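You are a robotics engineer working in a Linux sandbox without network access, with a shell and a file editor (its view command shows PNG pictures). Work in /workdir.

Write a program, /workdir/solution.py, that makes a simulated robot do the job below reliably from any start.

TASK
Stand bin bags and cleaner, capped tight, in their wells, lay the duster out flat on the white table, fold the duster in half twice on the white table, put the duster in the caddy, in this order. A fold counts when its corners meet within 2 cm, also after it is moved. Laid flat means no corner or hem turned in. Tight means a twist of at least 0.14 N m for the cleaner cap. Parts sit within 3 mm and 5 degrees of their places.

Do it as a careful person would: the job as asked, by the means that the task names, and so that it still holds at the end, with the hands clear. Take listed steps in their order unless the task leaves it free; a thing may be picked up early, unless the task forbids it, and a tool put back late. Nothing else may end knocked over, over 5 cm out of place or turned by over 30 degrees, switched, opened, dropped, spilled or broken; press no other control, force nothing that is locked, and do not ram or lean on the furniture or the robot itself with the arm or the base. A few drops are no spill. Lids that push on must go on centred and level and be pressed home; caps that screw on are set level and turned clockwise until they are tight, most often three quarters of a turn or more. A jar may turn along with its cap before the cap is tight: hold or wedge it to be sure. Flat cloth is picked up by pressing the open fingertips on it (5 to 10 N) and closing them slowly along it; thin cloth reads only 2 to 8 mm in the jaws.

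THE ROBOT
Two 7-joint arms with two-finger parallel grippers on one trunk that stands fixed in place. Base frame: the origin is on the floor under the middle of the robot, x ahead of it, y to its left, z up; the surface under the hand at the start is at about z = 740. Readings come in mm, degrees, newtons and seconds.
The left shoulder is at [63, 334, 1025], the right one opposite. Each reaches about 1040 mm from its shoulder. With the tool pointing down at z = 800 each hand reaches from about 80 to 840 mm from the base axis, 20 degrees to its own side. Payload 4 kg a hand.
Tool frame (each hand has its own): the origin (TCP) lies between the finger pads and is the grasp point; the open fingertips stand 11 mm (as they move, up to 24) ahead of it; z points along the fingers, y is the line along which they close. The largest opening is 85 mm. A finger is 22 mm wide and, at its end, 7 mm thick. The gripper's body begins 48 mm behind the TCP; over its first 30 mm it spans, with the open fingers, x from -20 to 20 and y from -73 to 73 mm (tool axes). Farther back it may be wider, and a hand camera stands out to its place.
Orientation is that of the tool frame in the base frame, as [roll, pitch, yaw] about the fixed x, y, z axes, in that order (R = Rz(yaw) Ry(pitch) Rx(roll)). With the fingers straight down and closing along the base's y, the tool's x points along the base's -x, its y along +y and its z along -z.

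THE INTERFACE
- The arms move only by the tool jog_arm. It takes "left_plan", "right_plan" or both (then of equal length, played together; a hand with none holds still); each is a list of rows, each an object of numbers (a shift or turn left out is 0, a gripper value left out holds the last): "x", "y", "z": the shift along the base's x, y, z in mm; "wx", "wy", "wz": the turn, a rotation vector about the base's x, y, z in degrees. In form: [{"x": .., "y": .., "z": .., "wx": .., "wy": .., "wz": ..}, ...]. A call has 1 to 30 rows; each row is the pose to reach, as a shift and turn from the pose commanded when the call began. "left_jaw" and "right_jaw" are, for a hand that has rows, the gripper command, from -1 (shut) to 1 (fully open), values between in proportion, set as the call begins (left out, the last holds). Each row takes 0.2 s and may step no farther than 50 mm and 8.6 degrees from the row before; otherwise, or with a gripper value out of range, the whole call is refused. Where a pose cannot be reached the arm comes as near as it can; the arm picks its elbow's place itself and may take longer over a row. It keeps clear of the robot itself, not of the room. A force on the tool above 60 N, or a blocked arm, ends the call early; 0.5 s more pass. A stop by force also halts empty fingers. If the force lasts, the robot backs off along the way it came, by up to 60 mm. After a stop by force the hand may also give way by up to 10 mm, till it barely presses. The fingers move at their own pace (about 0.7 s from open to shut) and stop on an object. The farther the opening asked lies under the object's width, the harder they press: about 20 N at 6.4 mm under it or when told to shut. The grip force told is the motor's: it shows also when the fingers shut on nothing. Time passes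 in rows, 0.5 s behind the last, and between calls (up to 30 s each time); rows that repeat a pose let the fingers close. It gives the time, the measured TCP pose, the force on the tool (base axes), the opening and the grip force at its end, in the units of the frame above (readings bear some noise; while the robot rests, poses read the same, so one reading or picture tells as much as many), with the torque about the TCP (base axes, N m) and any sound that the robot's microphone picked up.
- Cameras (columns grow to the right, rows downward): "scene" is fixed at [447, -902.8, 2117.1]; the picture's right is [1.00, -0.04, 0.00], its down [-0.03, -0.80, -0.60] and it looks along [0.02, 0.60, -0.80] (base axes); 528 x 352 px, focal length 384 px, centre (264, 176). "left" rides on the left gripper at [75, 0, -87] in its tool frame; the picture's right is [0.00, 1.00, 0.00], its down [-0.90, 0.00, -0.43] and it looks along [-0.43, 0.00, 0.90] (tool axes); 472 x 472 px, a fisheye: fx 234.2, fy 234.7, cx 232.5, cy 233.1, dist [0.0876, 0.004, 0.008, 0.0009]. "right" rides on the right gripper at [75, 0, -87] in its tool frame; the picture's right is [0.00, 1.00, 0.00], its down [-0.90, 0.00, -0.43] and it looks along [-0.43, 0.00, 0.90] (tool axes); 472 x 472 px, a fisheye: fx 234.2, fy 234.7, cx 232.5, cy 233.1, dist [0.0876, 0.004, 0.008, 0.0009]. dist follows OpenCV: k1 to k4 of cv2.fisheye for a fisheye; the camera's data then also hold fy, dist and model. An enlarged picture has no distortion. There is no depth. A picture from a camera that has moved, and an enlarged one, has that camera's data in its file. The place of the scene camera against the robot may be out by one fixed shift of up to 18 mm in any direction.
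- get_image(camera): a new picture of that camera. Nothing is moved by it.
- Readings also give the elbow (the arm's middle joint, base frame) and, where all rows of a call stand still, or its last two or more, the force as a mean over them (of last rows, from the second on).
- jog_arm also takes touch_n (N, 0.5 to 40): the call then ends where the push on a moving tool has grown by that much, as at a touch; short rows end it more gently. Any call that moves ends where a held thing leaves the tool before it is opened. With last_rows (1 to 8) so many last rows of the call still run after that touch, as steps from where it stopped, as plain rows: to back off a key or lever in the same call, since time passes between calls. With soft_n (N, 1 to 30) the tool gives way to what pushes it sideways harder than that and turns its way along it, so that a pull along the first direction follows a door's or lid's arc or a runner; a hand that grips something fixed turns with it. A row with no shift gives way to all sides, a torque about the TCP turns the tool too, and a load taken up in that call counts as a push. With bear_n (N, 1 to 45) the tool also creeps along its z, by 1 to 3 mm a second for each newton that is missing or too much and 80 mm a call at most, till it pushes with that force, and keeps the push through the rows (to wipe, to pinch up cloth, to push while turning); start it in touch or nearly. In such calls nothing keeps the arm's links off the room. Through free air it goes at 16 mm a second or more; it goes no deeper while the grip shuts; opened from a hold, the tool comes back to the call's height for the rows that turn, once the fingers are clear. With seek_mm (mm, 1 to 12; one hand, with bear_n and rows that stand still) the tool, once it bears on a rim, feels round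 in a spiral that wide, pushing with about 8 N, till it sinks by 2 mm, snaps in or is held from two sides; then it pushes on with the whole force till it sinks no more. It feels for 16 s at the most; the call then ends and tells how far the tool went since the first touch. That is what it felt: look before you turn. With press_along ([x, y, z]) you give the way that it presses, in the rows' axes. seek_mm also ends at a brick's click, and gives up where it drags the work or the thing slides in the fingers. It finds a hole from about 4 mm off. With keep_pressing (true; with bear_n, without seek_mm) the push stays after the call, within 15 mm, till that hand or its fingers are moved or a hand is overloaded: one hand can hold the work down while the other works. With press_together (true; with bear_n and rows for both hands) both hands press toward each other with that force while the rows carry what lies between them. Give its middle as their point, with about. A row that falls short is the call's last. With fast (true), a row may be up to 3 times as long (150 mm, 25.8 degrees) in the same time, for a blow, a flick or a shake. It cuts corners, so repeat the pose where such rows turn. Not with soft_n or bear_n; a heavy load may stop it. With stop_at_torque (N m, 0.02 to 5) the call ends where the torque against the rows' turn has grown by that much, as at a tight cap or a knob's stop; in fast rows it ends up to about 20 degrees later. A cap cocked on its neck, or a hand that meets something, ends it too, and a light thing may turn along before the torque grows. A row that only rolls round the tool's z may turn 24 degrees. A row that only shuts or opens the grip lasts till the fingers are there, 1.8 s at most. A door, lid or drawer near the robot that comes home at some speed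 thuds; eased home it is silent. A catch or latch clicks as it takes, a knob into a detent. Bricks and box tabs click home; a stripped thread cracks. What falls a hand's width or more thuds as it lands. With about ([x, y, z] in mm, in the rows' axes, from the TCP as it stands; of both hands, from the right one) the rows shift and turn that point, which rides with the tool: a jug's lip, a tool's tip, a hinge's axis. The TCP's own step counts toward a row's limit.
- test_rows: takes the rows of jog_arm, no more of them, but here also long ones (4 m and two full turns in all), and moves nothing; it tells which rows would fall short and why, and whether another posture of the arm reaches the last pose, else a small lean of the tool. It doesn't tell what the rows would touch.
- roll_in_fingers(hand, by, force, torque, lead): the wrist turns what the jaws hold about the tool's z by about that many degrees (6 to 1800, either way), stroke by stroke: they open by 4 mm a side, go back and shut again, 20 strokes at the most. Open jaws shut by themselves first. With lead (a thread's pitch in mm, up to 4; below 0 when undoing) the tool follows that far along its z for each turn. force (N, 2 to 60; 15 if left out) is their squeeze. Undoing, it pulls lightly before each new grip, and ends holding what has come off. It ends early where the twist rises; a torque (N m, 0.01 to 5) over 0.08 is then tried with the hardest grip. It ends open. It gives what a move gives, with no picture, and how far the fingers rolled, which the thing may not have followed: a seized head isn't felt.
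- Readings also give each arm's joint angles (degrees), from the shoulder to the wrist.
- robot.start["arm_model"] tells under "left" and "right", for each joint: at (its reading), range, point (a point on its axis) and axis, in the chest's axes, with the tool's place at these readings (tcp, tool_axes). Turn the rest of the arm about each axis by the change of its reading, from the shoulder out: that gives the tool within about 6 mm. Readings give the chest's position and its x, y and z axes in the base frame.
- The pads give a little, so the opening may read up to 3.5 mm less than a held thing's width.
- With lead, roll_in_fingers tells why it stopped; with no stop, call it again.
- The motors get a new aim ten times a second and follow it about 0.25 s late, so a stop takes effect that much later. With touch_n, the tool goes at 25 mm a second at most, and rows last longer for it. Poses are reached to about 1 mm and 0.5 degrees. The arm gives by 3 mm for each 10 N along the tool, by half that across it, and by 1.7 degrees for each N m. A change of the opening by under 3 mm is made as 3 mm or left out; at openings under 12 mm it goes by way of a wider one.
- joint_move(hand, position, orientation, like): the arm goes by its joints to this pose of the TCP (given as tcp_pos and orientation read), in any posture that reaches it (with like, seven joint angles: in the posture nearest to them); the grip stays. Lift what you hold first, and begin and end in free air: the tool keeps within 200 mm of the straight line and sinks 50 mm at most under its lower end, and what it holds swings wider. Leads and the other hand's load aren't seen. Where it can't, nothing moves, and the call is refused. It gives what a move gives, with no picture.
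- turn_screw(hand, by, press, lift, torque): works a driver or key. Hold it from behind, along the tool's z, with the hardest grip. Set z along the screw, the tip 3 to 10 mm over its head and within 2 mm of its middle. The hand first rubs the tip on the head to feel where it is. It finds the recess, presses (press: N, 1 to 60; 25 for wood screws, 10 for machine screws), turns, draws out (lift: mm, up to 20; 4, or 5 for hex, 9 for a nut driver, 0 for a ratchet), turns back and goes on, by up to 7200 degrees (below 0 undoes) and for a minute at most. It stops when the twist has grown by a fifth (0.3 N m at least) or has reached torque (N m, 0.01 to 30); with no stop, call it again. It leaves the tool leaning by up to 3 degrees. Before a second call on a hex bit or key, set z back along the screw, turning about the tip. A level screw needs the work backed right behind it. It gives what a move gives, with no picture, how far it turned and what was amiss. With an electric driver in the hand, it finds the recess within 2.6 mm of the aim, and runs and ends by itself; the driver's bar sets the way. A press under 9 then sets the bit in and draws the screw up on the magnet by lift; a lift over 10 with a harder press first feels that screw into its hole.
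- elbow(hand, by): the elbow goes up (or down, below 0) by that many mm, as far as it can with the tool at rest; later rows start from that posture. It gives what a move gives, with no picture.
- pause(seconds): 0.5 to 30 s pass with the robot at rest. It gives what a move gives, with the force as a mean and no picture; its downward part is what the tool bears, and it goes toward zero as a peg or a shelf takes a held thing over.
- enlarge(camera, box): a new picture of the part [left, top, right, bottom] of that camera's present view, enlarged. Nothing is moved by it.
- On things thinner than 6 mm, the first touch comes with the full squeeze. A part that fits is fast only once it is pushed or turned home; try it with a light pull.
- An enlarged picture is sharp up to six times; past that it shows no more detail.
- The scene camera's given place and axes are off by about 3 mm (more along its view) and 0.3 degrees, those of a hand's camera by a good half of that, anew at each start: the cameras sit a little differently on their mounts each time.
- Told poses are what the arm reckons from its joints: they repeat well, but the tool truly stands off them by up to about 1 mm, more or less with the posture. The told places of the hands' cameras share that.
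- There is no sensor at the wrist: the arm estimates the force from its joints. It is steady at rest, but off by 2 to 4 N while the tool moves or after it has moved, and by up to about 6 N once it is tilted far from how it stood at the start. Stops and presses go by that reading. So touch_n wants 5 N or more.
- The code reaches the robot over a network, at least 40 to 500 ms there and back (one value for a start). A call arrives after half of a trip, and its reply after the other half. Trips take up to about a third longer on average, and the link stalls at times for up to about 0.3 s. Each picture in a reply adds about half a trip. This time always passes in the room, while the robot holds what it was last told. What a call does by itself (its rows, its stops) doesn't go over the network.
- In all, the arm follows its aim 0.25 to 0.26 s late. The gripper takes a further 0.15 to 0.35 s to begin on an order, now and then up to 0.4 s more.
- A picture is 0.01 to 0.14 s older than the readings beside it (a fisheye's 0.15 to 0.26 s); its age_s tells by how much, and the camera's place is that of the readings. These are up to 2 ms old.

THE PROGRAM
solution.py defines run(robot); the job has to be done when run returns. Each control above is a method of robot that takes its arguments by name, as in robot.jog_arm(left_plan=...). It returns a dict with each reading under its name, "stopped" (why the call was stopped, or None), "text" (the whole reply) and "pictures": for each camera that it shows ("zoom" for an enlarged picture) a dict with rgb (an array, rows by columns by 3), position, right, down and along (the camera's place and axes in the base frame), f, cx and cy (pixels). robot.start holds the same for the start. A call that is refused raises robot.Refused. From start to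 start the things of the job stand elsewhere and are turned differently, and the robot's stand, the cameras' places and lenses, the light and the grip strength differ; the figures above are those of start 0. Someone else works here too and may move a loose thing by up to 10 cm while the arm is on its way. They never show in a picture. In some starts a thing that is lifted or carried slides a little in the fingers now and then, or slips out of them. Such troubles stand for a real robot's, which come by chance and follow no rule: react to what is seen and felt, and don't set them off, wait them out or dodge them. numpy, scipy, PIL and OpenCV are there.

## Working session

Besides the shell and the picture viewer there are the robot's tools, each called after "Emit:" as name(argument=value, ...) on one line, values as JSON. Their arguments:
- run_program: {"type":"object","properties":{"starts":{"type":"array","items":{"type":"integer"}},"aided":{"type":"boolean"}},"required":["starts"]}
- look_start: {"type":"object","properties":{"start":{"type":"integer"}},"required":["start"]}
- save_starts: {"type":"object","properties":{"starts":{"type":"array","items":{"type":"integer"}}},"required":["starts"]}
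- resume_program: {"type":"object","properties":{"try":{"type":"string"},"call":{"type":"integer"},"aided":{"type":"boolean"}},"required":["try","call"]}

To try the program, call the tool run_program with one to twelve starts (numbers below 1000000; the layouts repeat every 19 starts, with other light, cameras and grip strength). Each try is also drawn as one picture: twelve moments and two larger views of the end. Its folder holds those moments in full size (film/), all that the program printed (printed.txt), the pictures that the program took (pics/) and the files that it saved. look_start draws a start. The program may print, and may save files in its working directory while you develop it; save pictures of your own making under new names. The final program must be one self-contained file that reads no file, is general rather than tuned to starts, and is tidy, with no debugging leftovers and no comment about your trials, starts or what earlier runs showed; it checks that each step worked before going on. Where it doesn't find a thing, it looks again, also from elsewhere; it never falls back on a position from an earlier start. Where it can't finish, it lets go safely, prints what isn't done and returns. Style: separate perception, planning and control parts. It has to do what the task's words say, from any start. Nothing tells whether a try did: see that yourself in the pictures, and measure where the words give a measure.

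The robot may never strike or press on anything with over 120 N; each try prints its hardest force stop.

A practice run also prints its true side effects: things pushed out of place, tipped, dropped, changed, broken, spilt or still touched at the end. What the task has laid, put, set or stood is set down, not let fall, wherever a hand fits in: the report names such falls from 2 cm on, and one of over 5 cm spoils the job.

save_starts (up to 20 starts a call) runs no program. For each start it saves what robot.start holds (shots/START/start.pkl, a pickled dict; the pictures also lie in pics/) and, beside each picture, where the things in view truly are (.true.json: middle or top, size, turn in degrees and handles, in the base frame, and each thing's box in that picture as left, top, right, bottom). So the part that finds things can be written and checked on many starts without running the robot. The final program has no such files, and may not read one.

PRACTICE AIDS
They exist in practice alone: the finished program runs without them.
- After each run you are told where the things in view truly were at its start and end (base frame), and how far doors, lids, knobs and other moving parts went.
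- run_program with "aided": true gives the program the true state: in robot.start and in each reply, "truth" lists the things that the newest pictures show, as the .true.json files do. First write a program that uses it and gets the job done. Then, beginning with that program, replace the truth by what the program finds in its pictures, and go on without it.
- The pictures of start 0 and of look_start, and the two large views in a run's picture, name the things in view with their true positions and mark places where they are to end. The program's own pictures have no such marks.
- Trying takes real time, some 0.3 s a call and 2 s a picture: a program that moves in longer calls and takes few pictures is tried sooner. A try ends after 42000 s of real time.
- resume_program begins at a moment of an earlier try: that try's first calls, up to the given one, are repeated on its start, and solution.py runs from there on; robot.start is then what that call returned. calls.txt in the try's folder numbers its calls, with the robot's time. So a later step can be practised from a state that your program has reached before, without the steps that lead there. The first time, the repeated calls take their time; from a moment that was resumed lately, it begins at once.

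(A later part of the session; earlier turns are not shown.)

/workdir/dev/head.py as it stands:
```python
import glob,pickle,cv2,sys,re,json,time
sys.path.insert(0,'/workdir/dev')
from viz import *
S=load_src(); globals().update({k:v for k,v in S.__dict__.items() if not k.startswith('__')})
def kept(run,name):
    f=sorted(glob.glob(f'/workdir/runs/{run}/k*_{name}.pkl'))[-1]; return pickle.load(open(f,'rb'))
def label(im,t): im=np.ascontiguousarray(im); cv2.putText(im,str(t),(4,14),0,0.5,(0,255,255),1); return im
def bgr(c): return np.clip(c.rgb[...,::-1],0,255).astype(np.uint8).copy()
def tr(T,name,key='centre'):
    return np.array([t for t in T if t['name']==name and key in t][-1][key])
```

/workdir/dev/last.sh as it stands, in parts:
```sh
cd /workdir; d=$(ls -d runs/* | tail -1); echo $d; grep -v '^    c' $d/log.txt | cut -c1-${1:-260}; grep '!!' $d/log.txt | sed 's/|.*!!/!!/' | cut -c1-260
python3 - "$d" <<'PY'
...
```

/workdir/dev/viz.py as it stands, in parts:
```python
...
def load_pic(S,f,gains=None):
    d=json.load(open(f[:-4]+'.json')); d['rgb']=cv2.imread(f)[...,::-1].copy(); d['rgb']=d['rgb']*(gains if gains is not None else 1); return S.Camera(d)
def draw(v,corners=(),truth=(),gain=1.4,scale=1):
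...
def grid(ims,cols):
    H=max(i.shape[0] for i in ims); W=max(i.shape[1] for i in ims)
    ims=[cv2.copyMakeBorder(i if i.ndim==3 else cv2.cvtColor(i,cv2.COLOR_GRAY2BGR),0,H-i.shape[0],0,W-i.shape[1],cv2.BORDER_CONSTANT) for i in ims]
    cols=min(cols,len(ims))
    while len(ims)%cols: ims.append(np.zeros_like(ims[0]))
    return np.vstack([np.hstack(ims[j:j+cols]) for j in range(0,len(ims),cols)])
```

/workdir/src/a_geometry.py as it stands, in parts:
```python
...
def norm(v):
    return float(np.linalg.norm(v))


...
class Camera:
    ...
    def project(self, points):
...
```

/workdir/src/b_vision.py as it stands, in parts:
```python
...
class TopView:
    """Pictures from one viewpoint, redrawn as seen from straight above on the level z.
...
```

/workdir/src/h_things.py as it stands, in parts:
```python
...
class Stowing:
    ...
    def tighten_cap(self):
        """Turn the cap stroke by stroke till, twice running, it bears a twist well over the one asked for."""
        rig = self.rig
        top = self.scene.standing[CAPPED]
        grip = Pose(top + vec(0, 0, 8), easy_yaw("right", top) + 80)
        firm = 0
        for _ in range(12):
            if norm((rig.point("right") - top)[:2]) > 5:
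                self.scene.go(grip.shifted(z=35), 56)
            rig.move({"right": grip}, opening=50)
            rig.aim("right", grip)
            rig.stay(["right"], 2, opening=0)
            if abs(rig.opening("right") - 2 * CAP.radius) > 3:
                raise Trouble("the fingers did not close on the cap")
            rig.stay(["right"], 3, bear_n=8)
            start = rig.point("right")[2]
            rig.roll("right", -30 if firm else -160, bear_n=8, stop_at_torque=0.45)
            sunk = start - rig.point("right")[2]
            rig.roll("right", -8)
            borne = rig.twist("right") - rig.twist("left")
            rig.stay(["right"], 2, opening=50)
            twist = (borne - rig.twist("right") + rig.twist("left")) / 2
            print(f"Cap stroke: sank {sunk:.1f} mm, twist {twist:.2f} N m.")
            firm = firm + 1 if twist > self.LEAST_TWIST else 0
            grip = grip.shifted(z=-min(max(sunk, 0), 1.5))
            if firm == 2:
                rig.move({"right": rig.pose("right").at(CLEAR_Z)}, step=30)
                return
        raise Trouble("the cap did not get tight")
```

Emit:
run_program(starts=[19,20,21,22,23,24,25,26], aided=true)

```text
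start 19: the program ran to its end; ended at 361 s after 172 calls; force stops 0; side effects: none; picture: runs/032_start19/film.png
truly, at the start (base frame, mm): cleaner bottle middle [416.0, -391.0, 810.0], turned 164.0 degrees; bin bag roll middle [462.0, -20.0, 800.0], turned -177.0 degrees; cleaner cap middle [428.0, -115.0, 750.0], turned 123.0 degrees; duster middle [631.0, 436.0, 761.0], its own corners [[515.0, 394.0, 761.0], [624.0, 346.0, 748.0], [640.0, 396.0, 794.0], [670.0, 582.0, 743.0]], 31% lying open; white table top [640.0, 90.0, 740.0], turned -90.0 degrees; caddy top [620.0, -180.0, 744.0], turned -90.0 degrees; caddy middle [620.0, -220.0, 762.0], turned -90.0 degrees
truly, at the end (base frame, mm): cleaner bottle middle [671.0, -332.0, 814.0], turned 27.0 degrees; bin bag roll middle [565.0, -331.0, 804.0], turned 48.0 degrees; cleaner cap middle [671.0, -332.0, 881.0], turned -43.0 degrees; duster middle [631.0, 436.0, 761.0], its own corners [[515.0, 394.0, 761.0], [624.0, 346.0, 748.0], [640.0, 396.0, 794.0], [670.0, 582.0, 743.0]], 31% lying open; white table top [640.0, 90.0, 740.0], turned -90.0 degrees; caddy top [620.0, -180.0, 744.0], turned -90.0 degrees; caddy middle [620.0, -220.0, 762.0], turned -90.0 degrees

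start 20: the program ran to its end; ended at 302 s after 248 calls; force stops 0; side effects: none; picture: runs/032_start20/film.png
truly, at the start (base frame, mm): cleaner bottle middle [336.0, -506.0, 810.0], turned 162.0 degrees; bin bag roll middle [316.0, -121.0, 800.0], turned 118.0 degrees; cleaner cap middle [328.0, -226.0, 750.0], turned -66.0 degrees; duster middle [457.0, 269.0, 761.0], its own corners [[342.0, 227.0, 769.0], [453.0, 182.0, 748.0], [472.0, 230.0, 788.0], [485.0, 421.0, 743.0]], 31% lying open; white table top [540.0, -60.0, 740.0], turned -90.0 degrees; caddy top [520.0, -330.0, 744.0], turned -90.0 degrees; caddy middle [520.0, -370.0, 762.0], turned -90.0 degrees
truly, at the end (base frame, mm): cleaner bottle middle [338.0, -490.0, 765.0], turned 169.0 degrees; bin bag roll middle [465.0, -482.0, 804.0], turned -17.0 degrees; cleaner cap middle [328.0, -226.0, 750.0], turned -66.0 degrees; duster middle [457.0, 269.0, 761.0], its own corners [[342.0, 227.0, 769.0], [453.0, 182.0, 748.0], [472.0, 230.0, 788.0], [485.0, 421.0, 743.0]], 31% lying open; white table top [540.0, -60.0, 740.0], turned -90.0 degrees; caddy top [520.0, -330.0, 744.0], turned -90.0 degrees; caddy middle [520.0, -370.0, 762.0], turned -90.0 degrees

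start 21: the program ran to its end; ended at 302 s after 176 calls; force stops 0; side effects: none; picture: runs/032_start21/film.png
truly, at the start (base frame, mm): cleaner bottle middle [352.0, -329.0, 810.0], turned -67.0 degrees; bin bag roll middle [316.0, -453.0, 800.0], turned 58.0 degrees; cleaner cap middle [359.0, -180.0, 750.0], turned 40.0 degrees; duster middle [439.0, 295.0, 760.0], its own corners [[356.0, 382.0, 752.0], [387.0, 206.0, 746.0], [418.0, 232.0, 792.0], [533.0, 409.0, 743.0]], 34% lying open; white table top [540.0, 40.0, 740.0], turned -90.0 degrees; caddy top [520.0, -230.0, 744.0], turned -90.0 degrees; caddy middle [520.0, -270.0, 762.0], turned -90.0 degrees
truly, at the end (base frame, mm): cleaner bottle middle [571.0, -382.0, 814.0], turned 158.0 degrees; bin bag roll middle [466.0, -382.0, 804.0], turned -2.0 degrees; cleaner cap middle [571.0, -382.0, 881.0], turned -95.0 degrees; duster middle [439.0, 295.0, 760.0], its own corners [[356.0, 382.0, 752.0], [387.0, 206.0, 746.0], [418.0, 232.0, 792.0], [533.0, 409.0, 743.0]], 34% lying open; white table top [540.0, 40.0, 740.0], turned -90.0 degrees; caddy top [520.0, -230.0, 744.0], turned -90.0 degrees; caddy middle [520.0, -270.0, 762.0], turned -90.0 degrees

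start 22: the program ran to its end; ended at 299 s after 172 calls; force stops 0; side effects: none; picture: runs/032_start22/film.png
truly, at the start (base frame, mm): cleaner bottle middle [306.0, -490.0, 810.0], turned -30.0 degrees; bin bag roll middle [300.0, -104.0, 800.0], turned 133.0 degrees; cleaner cap middle [272.0, -233.0, 750.0], turned 137.0 degrees; duster middle [369.0, 335.0, 761.0], its own corners [[269.0, 266.0, 758.0], [385.0, 249.0, 749.0], [390.0, 304.0, 790.0], [366.0, 487.0, 743.0]], 32% lying open; white table top [490.0, 40.0, 740.0], turned -90.0 degrees; caddy top [470.0, -230.0, 744.0], turned -90.0 degrees; caddy middle [470.0, -270.0, 762.0], turned -90.0 degrees
truly, at the end (base frame, mm): cleaner bottle middle [519.0, -381.0, 814.0], turned -167.0 degrees; bin bag roll middle [414.0, -383.0, 804.0], turned -2.0 degrees; cleaner cap middle [519.0, -381.0, 881.0], turned -30.0 degrees; duster middle [369.0, 335.0, 761.0], its own corners [[269.0, 266.0, 758.0], [385.0, 249.0, 749.0], [390.0, 304.0, 790.0], [366.0, 487.0, 743.0]], 32% lying open; white table top [490.0, 40.0, 740.0], turned -90.0 degrees; caddy top [470.0, -230.0, 744.0], turned -90.0 degrees; caddy middle [470.0, -270.0, 762.0], turned -90.0 degrees

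start 23: the program ran to its end; ended at 309 s after 172 calls; force stops 0; side effects: none; picture: runs/032_start23/film.png
truly, at the start (base frame, mm): cleaner bottle middle [441.0, -301.0, 810.0], turned -83.0 degrees; bin bag roll middle [455.0, -72.0, 800.0], turned -163.0 degrees; cleaner cap middle [479.0, -210.0, 750.0], turned 174.0 degrees; duster middle [691.0, 376.0, 760.0], its own corners [[586.0, 439.0, 751.0], [661.0, 276.0, 745.0], [685.0, 309.0, 791.0], [766.0, 504.0, 743.0]], 33% lying open; white table top [690.0, 40.0, 740.0], turned -90.0 degrees; caddy top [670.0, -230.0, 744.0], turned -90.0 degrees; caddy middle [670.0, -270.0, 762.0], turned -90.0 degrees
truly, at the end (base frame, mm): cleaner bottle middle [721.0, -382.0, 814.0], turned 155.0 degrees; bin bag roll middle [615.0, -383.0, 804.0], turned 78.0 degrees; cleaner cap middle [721.0, -382.0, 881.0], turned 38.0 degrees; duster middle [691.0, 376.0, 760.0], its own corners [[586.0, 439.0, 751.0], [661.0, 276.0, 745.0], [685.0, 309.0, 791.0], [766.0, 504.0, 743.0]], 33% lying open; white table top [690.0, 40.0, 740.0], turned -90.0 degrees; caddy top [670.0, -230.0, 744.0], turned -90.0 degrees; caddy middle [670.0, -270.0, 762.0], turned -90.0 degrees

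start 24: the program ran to its end; ended at 302 s after 174 calls; force stops 0; side effects: none; picture: runs/032_start24/film.png
truly, at the start (base frame, mm): cleaner bottle middle [438.0, -538.0, 810.0], turned -85.0 degrees; bin bag roll middle [459.0, -315.0, 800.0], turned -133.0 degrees; cleaner cap middle [410.0, -117.0, 750.0], turned -6.0 degrees; duster middle [590.0, 292.0, 761.0], its own corners [[483.0, 233.0, 760.0], [598.0, 205.0, 748.0], [610.0, 256.0, 786.0], [594.0, 445.0, 743.0]], 31% lying open; white table top [640.0, -60.0, 740.0], turned -90.0 degrees; caddy top [620.0, -330.0, 744.0], turned -90.0 degrees; caddy middle [620.0, -370.0, 762.0], turned -90.0 degrees
truly, at the end (base frame, mm): cleaner bottle middle [670.0, -482.0, 814.0], turned 169.0 degrees; bin bag roll middle [565.0, -483.0, 804.0], turned 137.0 degrees; cleaner cap middle [670.0, -482.0, 881.0], turned -142.0 degrees; duster middle [590.0, 292.0, 761.0], its own corners [[483.0, 233.0, 760.0], [598.0, 205.0, 748.0], [610.0, 256.0, 786.0], [594.0, 445.0, 743.0]], 31% lying open; white table top [640.0, -60.0, 740.0], turned -90.0 degrees; caddy top [620.0, -330.0, 744.0], turned -90.0 degrees; caddy middle [620.0, -370.0, 762.0], turned -90.0 degrees

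start 25: the program ran to its end; ended at 309 s after 175 calls; force stops 0; side effects: none; picture: runs/032_start25/film.png
truly, at the start (base frame, mm): cleaner bottle middle [465.0, -279.0, 810.0], turned -141.0 degrees; bin bag roll middle [503.0, -60.0, 800.0], turned 11.0 degrees; cleaner cap middle [614.0, -504.0, 750.0], turned 117.0 degrees; duster middle [602.0, 275.0, 761.0], its own corners [[485.0, 328.0, 746.0], [567.0, 188.0, 746.0], [575.0, 216.0, 805.0], [674.0, 410.0, 745.0]], 32% lying open; white table top [690.0, 40.0, 740.0], turned -90.0 degrees; caddy top [670.0, -230.0, 744.0], turned -90.0 degrees; caddy middle [670.0, -270.0, 762.0], turned -90.0 degrees
truly, at the end (base frame, mm): cleaner bottle middle [721.0, -382.0, 814.0], turned 98.0 degrees; bin bag roll middle [616.0, -382.0, 804.0], turned -110.0 degrees; cleaner cap middle [721.0, -382.0, 881.0], turned 41.0 degrees; duster middle [602.0, 275.0, 761.0], its own corners [[485.0, 328.0, 746.0], [567.0, 188.0, 746.0], [575.0, 216.0, 805.0], [674.0, 410.0, 745.0]], 32% lying open; white table top [690.0, 40.0, 740.0], turned -90.0 degrees; caddy top [670.0, -230.0, 744.0], turned -90.0 degrees; caddy middle [670.0, -270.0, 762.0], turned -90.0 degrees

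start 26: the program ran to its end; ended at 382 s after 203 calls; force stops 0; side effects: none; picture: runs/032_start26/film.png
truly, at the start (base frame, mm): cleaner bottle middle [335.0, -418.0, 810.0], turned -114.0 degrees; bin bag roll middle [322.0, -544.0, 800.0], turned -122.0 degrees; cleaner cap middle [288.0, -191.0, 750.0], turned 10.0 degrees; duster middle [534.0, 286.0, 759.0], its own corners [[409.0, 329.0, 746.0], [502.0, 195.0, 746.0], [526.0, 220.0, 791.0], [599.0, 426.0, 743.0]], 33% lying open; white table top [540.0, -60.0, 740.0], turned -90.0 degrees; caddy top [520.0, -330.0, 744.0], turned -90.0 degrees; rag middle [471.0, -829.0, 752.0], its own corners [[425.0, -764.0, 743.0], [420.0, -775.0, 749.0], [398.0, -780.0, 743.0], [413.0, -769.0, 758.0]], 31% lying open; order thirteen bag middle [660.0, -800.0, 868.0], turned -87.0 degrees; order fifteen bag middle [660.0, -925.0, 868.0], turned -85.0 degrees
truly, at the end (base frame, mm): cleaner bottle middle [571.0, -482.0, 814.0], turned 123.0 degrees; bin bag roll middle [465.0, -482.0, 804.0], turned -167.0 degrees; cleaner cap middle [571.0, -482.0, 881.0], turned -174.0 degrees; duster middle [534.0, 286.0, 759.0], its own corners [[409.0, 329.0, 746.0], [502.0, 195.0, 746.0], [526.0, 220.0, 791.0], [599.0, 426.0, 743.0]], 33% lying open; white table top [540.0, -60.0, 740.0], turned -90.0 degrees; caddy top [520.0, -330.0, 744.0], turned -90.0 degrees; caddy middle [520.0, -370.0, 762.0], turned -90.0 degrees
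```

```bash
cd /workdir; for s in 19 20 21 22 23 24 25 26; do echo "== $s"; grep -v '^    c' runs/032_start$s/log.txt | grep -E 'Trouble|Trace|Error|END' | cut -c1-330; grep 'Cap stroke' runs/032_start$s/log.txt | sed 's/.*sank//; s/ mm, twist//; s/ N m.//' | tr '\n' ';'; echo; grep '!!' runs/032_start$s/log.txt | sed 's/|.*!!/!!/' | cut -c1-170 | grep -v 'touch' | head -8; done
```

```text
== 19
[172 t=360 r=718] END [('order thirteen bag', [760.0, -650.0, 868.0], 0, [777.0, 958.0]), ('cleaner bottle', [671.0, -332.0, 814.0], 0, [744.0, 884.0]), ('bin bag roll', [565.0, -331.0, 804.0], 0, [744.0, 864.0]), ('cleaner cap', [671.0, -332.0, 881.0], 0, [870.0, 891.0]), ('caddy', [620.0, -220.0, 762.0], 0, [740.0, 785.0])]
 1.5 0.06; 1.5 -0.09; 1.1 -0.05; 1.4 -0.06; 0.2 0.64; 0.6 0.37;
    c135 t=287.4 jog_arm bear_n=8 stop_at_torque=0.45 !! stopped in row 6 (right hand): the torque grew by the amount asked; the commanded pose is now the measured one # 
    c144 t=301.2 jog_arm bear_n=8 stop_at_torque=0.45 !! stopped in row 2 (right hand): the torque grew by the amount asked; the commanded pose is now the measured one # 
== 20
[69 t=108 r=163] Trouble: the cleaner bottle is not between the fingers.
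[160 t=206 r=322] Trouble: the cleaner bottle was not found standing on the table.
[247 t=301 r=481] Trouble: the cleaner bottle was not found standing on the table.
[248 t=302 r=483] Traceback (most recent call last):
    raise Trouble(f"the {thing.name} was not found standing on the table")
sol.Trouble: the cleaner bottle was not found standing on the table

    c69 t=108.3 jog_arm  !! stopped in row 10 (right hand): the held thing left the tool; the commanded pose is now the measured one # 
    c229 t=279.2 jog_arm right_jaw=1.0 !! right hand out of reach, approached as far as the arm can: row 3 (row 3: the arm would meet the robot's body; short by 6.0 mm an
== 21
[176 t=302 r=629] END [('order fifteen bag', [660.0, -825.0, 868.0], 0, [777.0, 958.0]), ('order thirteen bag', [660.0, -700.0, 868.0], 0, [777.0, 958.0]), ('cleaner bottle', [571.0, -382.0, 814.0], 0, [744.0, 884.0]), ('bin bag roll', [466.0, -382.0, 804.0], 0, [744.0, 864.0]), ('cleaner cap', [571.0, -382.0, 881.0], 0, [870.0,
 1.5 -0.10; 1.3 0.12; 1.3 0.05; 1.3 0.04; 1.6 0.87; 0.7 0.28;
    c139 t=241.8 jog_arm bear_n=8 stop_at_torque=0.45 !! stopped in row 7 (right hand): the torque grew by the amount asked; the commanded pose is now the measured one # 
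    c148 t=253.2 jog_arm bear_n=8 stop_at_torque=0.45 !! stopped in row 2 (right hand): the torque grew by the amount asked; the commanded pose is now the measured one # 
== 22
[172 t=299 r=616] END [('order thirteen bag', [610.0, -700.0, 868.0], 0, [777.0, 958.0]), ('cleaner bottle', [519.0, -381.0, 814.0], 0, [744.0, 884.0]), ('bin bag roll', [414.0, -383.0, 804.0], 0, [744.0, 864.0]), ('cleaner cap', [519.0, -381.0, 881.0], 0, [870.0, 891.0]), ('caddy', [470.0, -270.0, 762.0], 0, [740.0, 785.0])]
 1.5 0.05; 1.3 -0.04; 1.7 -0.01; 1.3 0.03; 1.3 0.58; 0.0 0.72;
    c135 t=240.6 jog_arm bear_n=8 stop_at_torque=0.45 !! stopped in row 8 (right hand): the torque grew by the amount asked; the commanded pose is now the measured one # 
    c144 t=251.7 jog_arm bear_n=8 stop_at_torque=0.45 !! stopped in row 2 (right hand): the torque grew by the amount asked; the commanded pose is now the measured one # 
== 23
[172 t=309 r=624] END [('order fifteen bag', [810.0, -825.0, 868.0], 0, [777.0, 958.0]), ('order thirteen bag', [810.0, -700.0, 868.0], 0, [777.0, 958.0]), ('cleaner bottle', [721.0, -382.0, 814.0], 0, [744.0, 884.0]), ('bin bag roll', [615.0, -383.0, 804.0], 0, [744.0, 864.0]), ('cleaner cap', [721.0, -382.0, 881.0], 0, [870.0,
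 1.6 -0.04; 1.3 0.04; 1.4 -0.11; 1.2 -0.02; 4.1 0.38; 0.7 0.38;
    c135 t=247.2 jog_arm bear_n=8 stop_at_torque=0.45 !! stopped in row 11 (right hand): the torque grew by the amount asked; the commanded pose is now the measured one #
    c144 t=259.6 jog_arm bear_n=8 stop_at_torque=0.45 !! stopped in row 2 (right hand): the torque grew by the amount asked; the commanded pose is now the measured one # 
== 24
[174 t=302 r=614] END [('order thirteen bag', [760.0, -800.0, 868.0], 0, [777.0, 958.0]), ('cleaner bottle', [670.0, -482.0, 814.0], 0, [744.0, 884.0]), ('bin bag roll', [565.0, -483.0, 804.0], 0, [744.0, 864.0]), ('cleaner cap', [670.0, -482.0, 881.0], 0, [870.0, 891.0]), ('caddy', [620.0, -370.0, 762.0], 0, [740.0, 785.0])]
 1.5 -0.00; 1.1 0.01; 1.7 -0.01; 1.0 -0.07; 1.3 0.59; 0.4 0.54;
    c137 t=242.8 jog_arm bear_n=8 stop_at_torque=0.45 !! stopped in row 7 (right hand): the torque grew by the amount asked; the commanded pose is now the measured one # 
    c144 t=252.4 jog_arm bear_n=8 stop_at_torque=0.45 !! stopped in row 2 (right hand): the torque grew by the amount asked; the commanded pose is now the measured one # 
== 25
[175 t=308 r=632] END [('order fifteen bag', [810.0, -825.0, 868.0], 0, [777.0, 958.0]), ('order thirteen bag', [810.0, -700.0, 868.0], 0, [777.0, 958.0]), ('cleaner bottle', [721.0, -382.0, 814.0], 0, [744.0, 884.0]), ('bin bag roll', [616.0, -382.0, 804.0], 0, [744.0, 864.0]), ('cleaner cap', [721.0, -382.0, 881.0], 0, [870.0,
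 1.2 0.00; 1.7 -0.02; 1.4 0.04; 1.3 0.06; 0.3 0.78; 0.1 0.60;
    c136 t=246.2 jog_arm bear_n=8 stop_at_torque=0.45 !! stopped in row 7 (right hand): the torque grew by the amount asked; the commanded pose is now the measured one # 
    c145 t=257.8 jog_arm bear_n=8 stop_at_torque=0.45 !! stopped in row 2 (right hand): the torque grew by the amount asked; the commanded pose is now the measured one # 
== 26
[63 t=120 r=183] Trouble: the cleaner bottle is not between the fingers.
[203 t=382 r=761] END [('order fifteen bag', [660.0, -925.0, 868.0], 0, [777.0, 958.0]), ('order thirteen bag', [660.0, -800.0, 868.0], 0, [777.0, 958.0]), ('cleaner bottle', [571.0, -482.0, 814.0], 0, [744.0, 884.0]), ('bin bag roll', [465.0, -482.0, 804.0], 0, [744.0, 864.0]), ('cleaner cap', [571.0, -482.0, 881.0], 0, [870.0,
 1.1 -0.11; 1.4 -0.16; 1.4 -0.02; 1.5 0.02; 1.0 0.77; 0.3 0.29;
    c63 t=119.5 jog_arm  !! stopped in row 5 (right hand): the held thing left the tool; the commanded pose is now the measured one # 
    c164 t=312.8 jog_arm bear_n=8 stop_at_torque=0.45 !! stopped in row 7 (right hand): the torque grew by the amount asked; the commanded pose is now the measured one # 
    c173 t=326.0 jog_arm bear_n=8 stop_at_torque=0.45 !! stopped in row 2 (right hand): the torque grew by the amount asked; the commanded pose is now the measured one # 
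```

```bash
cd /workdir; grep -E '^    c(6[5-9]|70) ' runs/032_start20/log.txt | cut -c1-150; grep -E '^    c(6[2-4]) ' runs/032_start26/log.txt | cut -c1-150; cat > tmp/t3.py <<'E'
exec(open('/workdir/dev/head.py').read())
ims=[]
for run,p,first in (('031_start18',vec(370,-173,758),50),('032_start20',vec(338,-490,765),100)):
    best=[]
    for f in sorted(glob.glob(f'/workdir/runs/{run}/pics/*_zoom.png')):
        if int(f.split('/')[-1][:3])<first: continue
        c=load_pic(S,f); px=c.project(p); 
        if (px>90).all() and (px<380).all(): best.append((c.focal[0]/norm(c.position-p),f))
    best.sort(); print(best[-3:])
    for _,f in (best[-1],best[len(best)//2],best[0]): ims.append(bgr(load_pic(S,f,1.3)))
cv2.imwrite('tmp/a.png',grid(ims,3))
E
python3 tmp/t3.py
```

```text
    c65 t=99.9 jog_arm  |r n=1 p=[335.7,-506.6,915.1] f=[0.4,0.6,0.4] tz=-0.06 o=76.3 g=0.1 j=[-36,13,-4,119,1,48,2] # 
    c66 t=100.7 jog_arm  |r n=1 p=[337.7,-506.0,914.8] f=[-0.2,0.5,-1.1] tz=0.05 o=76.3 g=0.1 j=[-36,13,-4,119,1,48,1] # 
    c67 t=104.2 jog_arm touch_n=10 |r n=2 p=[335.1,-505.5,841.8] f=[1.3,-0.1,0.1] tz=0.04 o=76.3 g=0.2 j=[-35,22,-3,125,2,33,1] # 
    c68 t=105.9 jog_arm right_jaw=-1.0 |r n=3 p=[335.4,-505.3,842.2] f=[1.4,-0.3,0.5] tz=0.05 o=47.3 g=40.8 j=[-35,22,-3,125,2,33,1] # 
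    c69 t=108.3 jog_arm  |r n=20 p=[370.0,-320.6,907.5] f=[0.2,0.1,-1.3] tz=-0.21 o=35.5 g=1.4 j=[-8,12,-12,122,4,46,-36] !! stopped in row 10 (right 
    c70 t=109.9 jog_arm  |r n=5 p=[370.1,-320.4,959.8] f=[-0.5,1.0,-1.8] tz=-0.03 o=0.0 g=28.0 j=[-9,7,-12,117,2,57,-34] # 
    c62 t=117.9 jog_arm right_jaw=-1.0 |r n=3 p=[335.1,-418.7,842.3] f=[0.9,-0.8,1.0] tz=0.12 o=47.6 g=37.3 j=[-13,18,6,132,-3,30,6] # 
    c63 t=119.5 jog_arm  |r n=17 p=[346.2,-377.1,907.0] f=[0.7,-1.3,-0.1] tz=0.11 o=34.7 g=1.6 j=[-6,9,4,126,0,44,-5] !! stopped in row 5 (right hand)
    c64 t=121.4 jog_arm  |r n=5 p=[346.5,-376.9,960.2] f=[-0.1,-0.4,-0.8] tz=0.15 o=0.0 g=30.4 j=[-6,4,4,120,0,56,-5] # 
[(np.float64(2.652692469762975), '/workdir/runs/031_start18/pics/107_zoom.png'), (np.float64(2.663043201435628), '/workdir/runs/031_start18/pics/148_zoom.png'), (np.float64(2.6673543404086457), '/workdir/runs/031_start18/pics/125_zoom.png')]
[(np.float64(2.153790010063529), '/workdir/runs/032_start20/pics/265_zoom.png'), (np.float64(2.157586839083), '/workdir/runs/032_start20/pics/117_zoom.png'), (np.float64(2.167891920251695), '/workdir/runs/032_start20/pics/175_zoom.png')]
```

View /workdir/tmp/a.png

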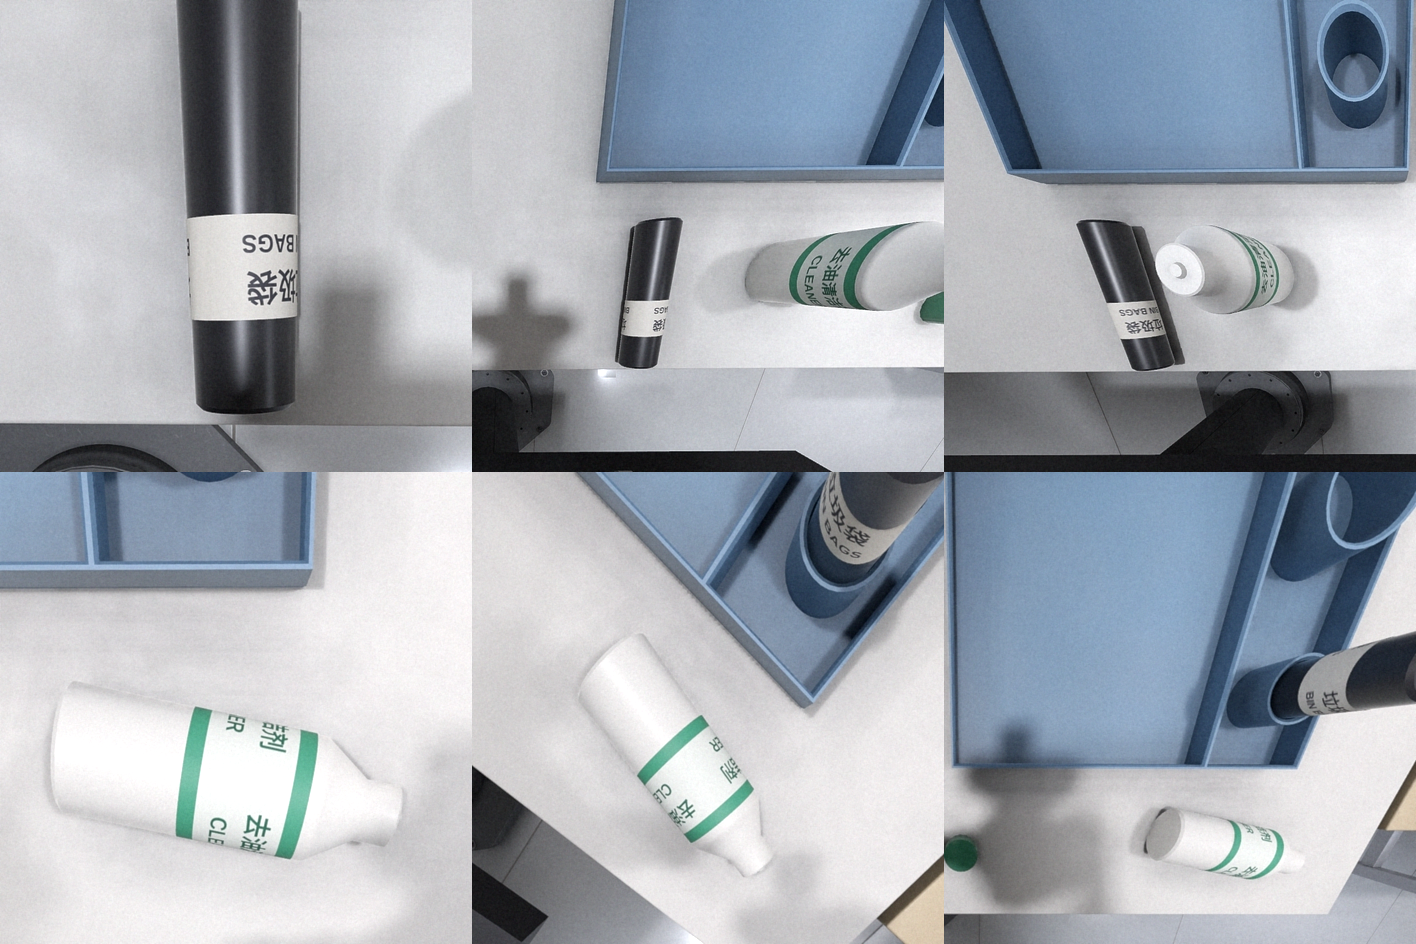

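```bash
cd /workdir; cat > tmp/t3.py <<'E'
exec(open('/workdir/dev/head.py').read())
ims=[]
for run,p,first,z in (('031_start18',vec(370,-173,758),50,774),('032_start20',vec(338,-490,765),100,785)):
    best=[]
    for f in sorted(glob.glob(f'/workdir/runs/{run}/pics/*_zoom.png')):
        if int(f.split('/')[-1][:3])<first: continue
        c=load_pic(S,f); px=c.project(p); 
        if (px>90).all() and (px<380).all(): best.append((c.focal[0]/norm(c.position-p),f))
    best.sort()
    for _,f in (best[-1],best[len(best)//2]):
        v=TopView([load_pic(S,f)],p,90,z,0.5); im=draw(v,gain=1.1)
        for k in range(0,361,20): cv2.line(im,(0,k),(8,k),(0,0,255)); cv2.line(im,(k,0),(k,8),(0,0,255))
        ims.append(im); print(v.camera.position.round())
cv2.imwrite('tmp/a.png',grid(ims,4))
E
python3 tmp/t3.py
```

```text
[ 355. -170. 1036.]
[ 387.  -39. 1060.]
[ 348. -493. 1056.]
[ 346. -496. 1055.]
```

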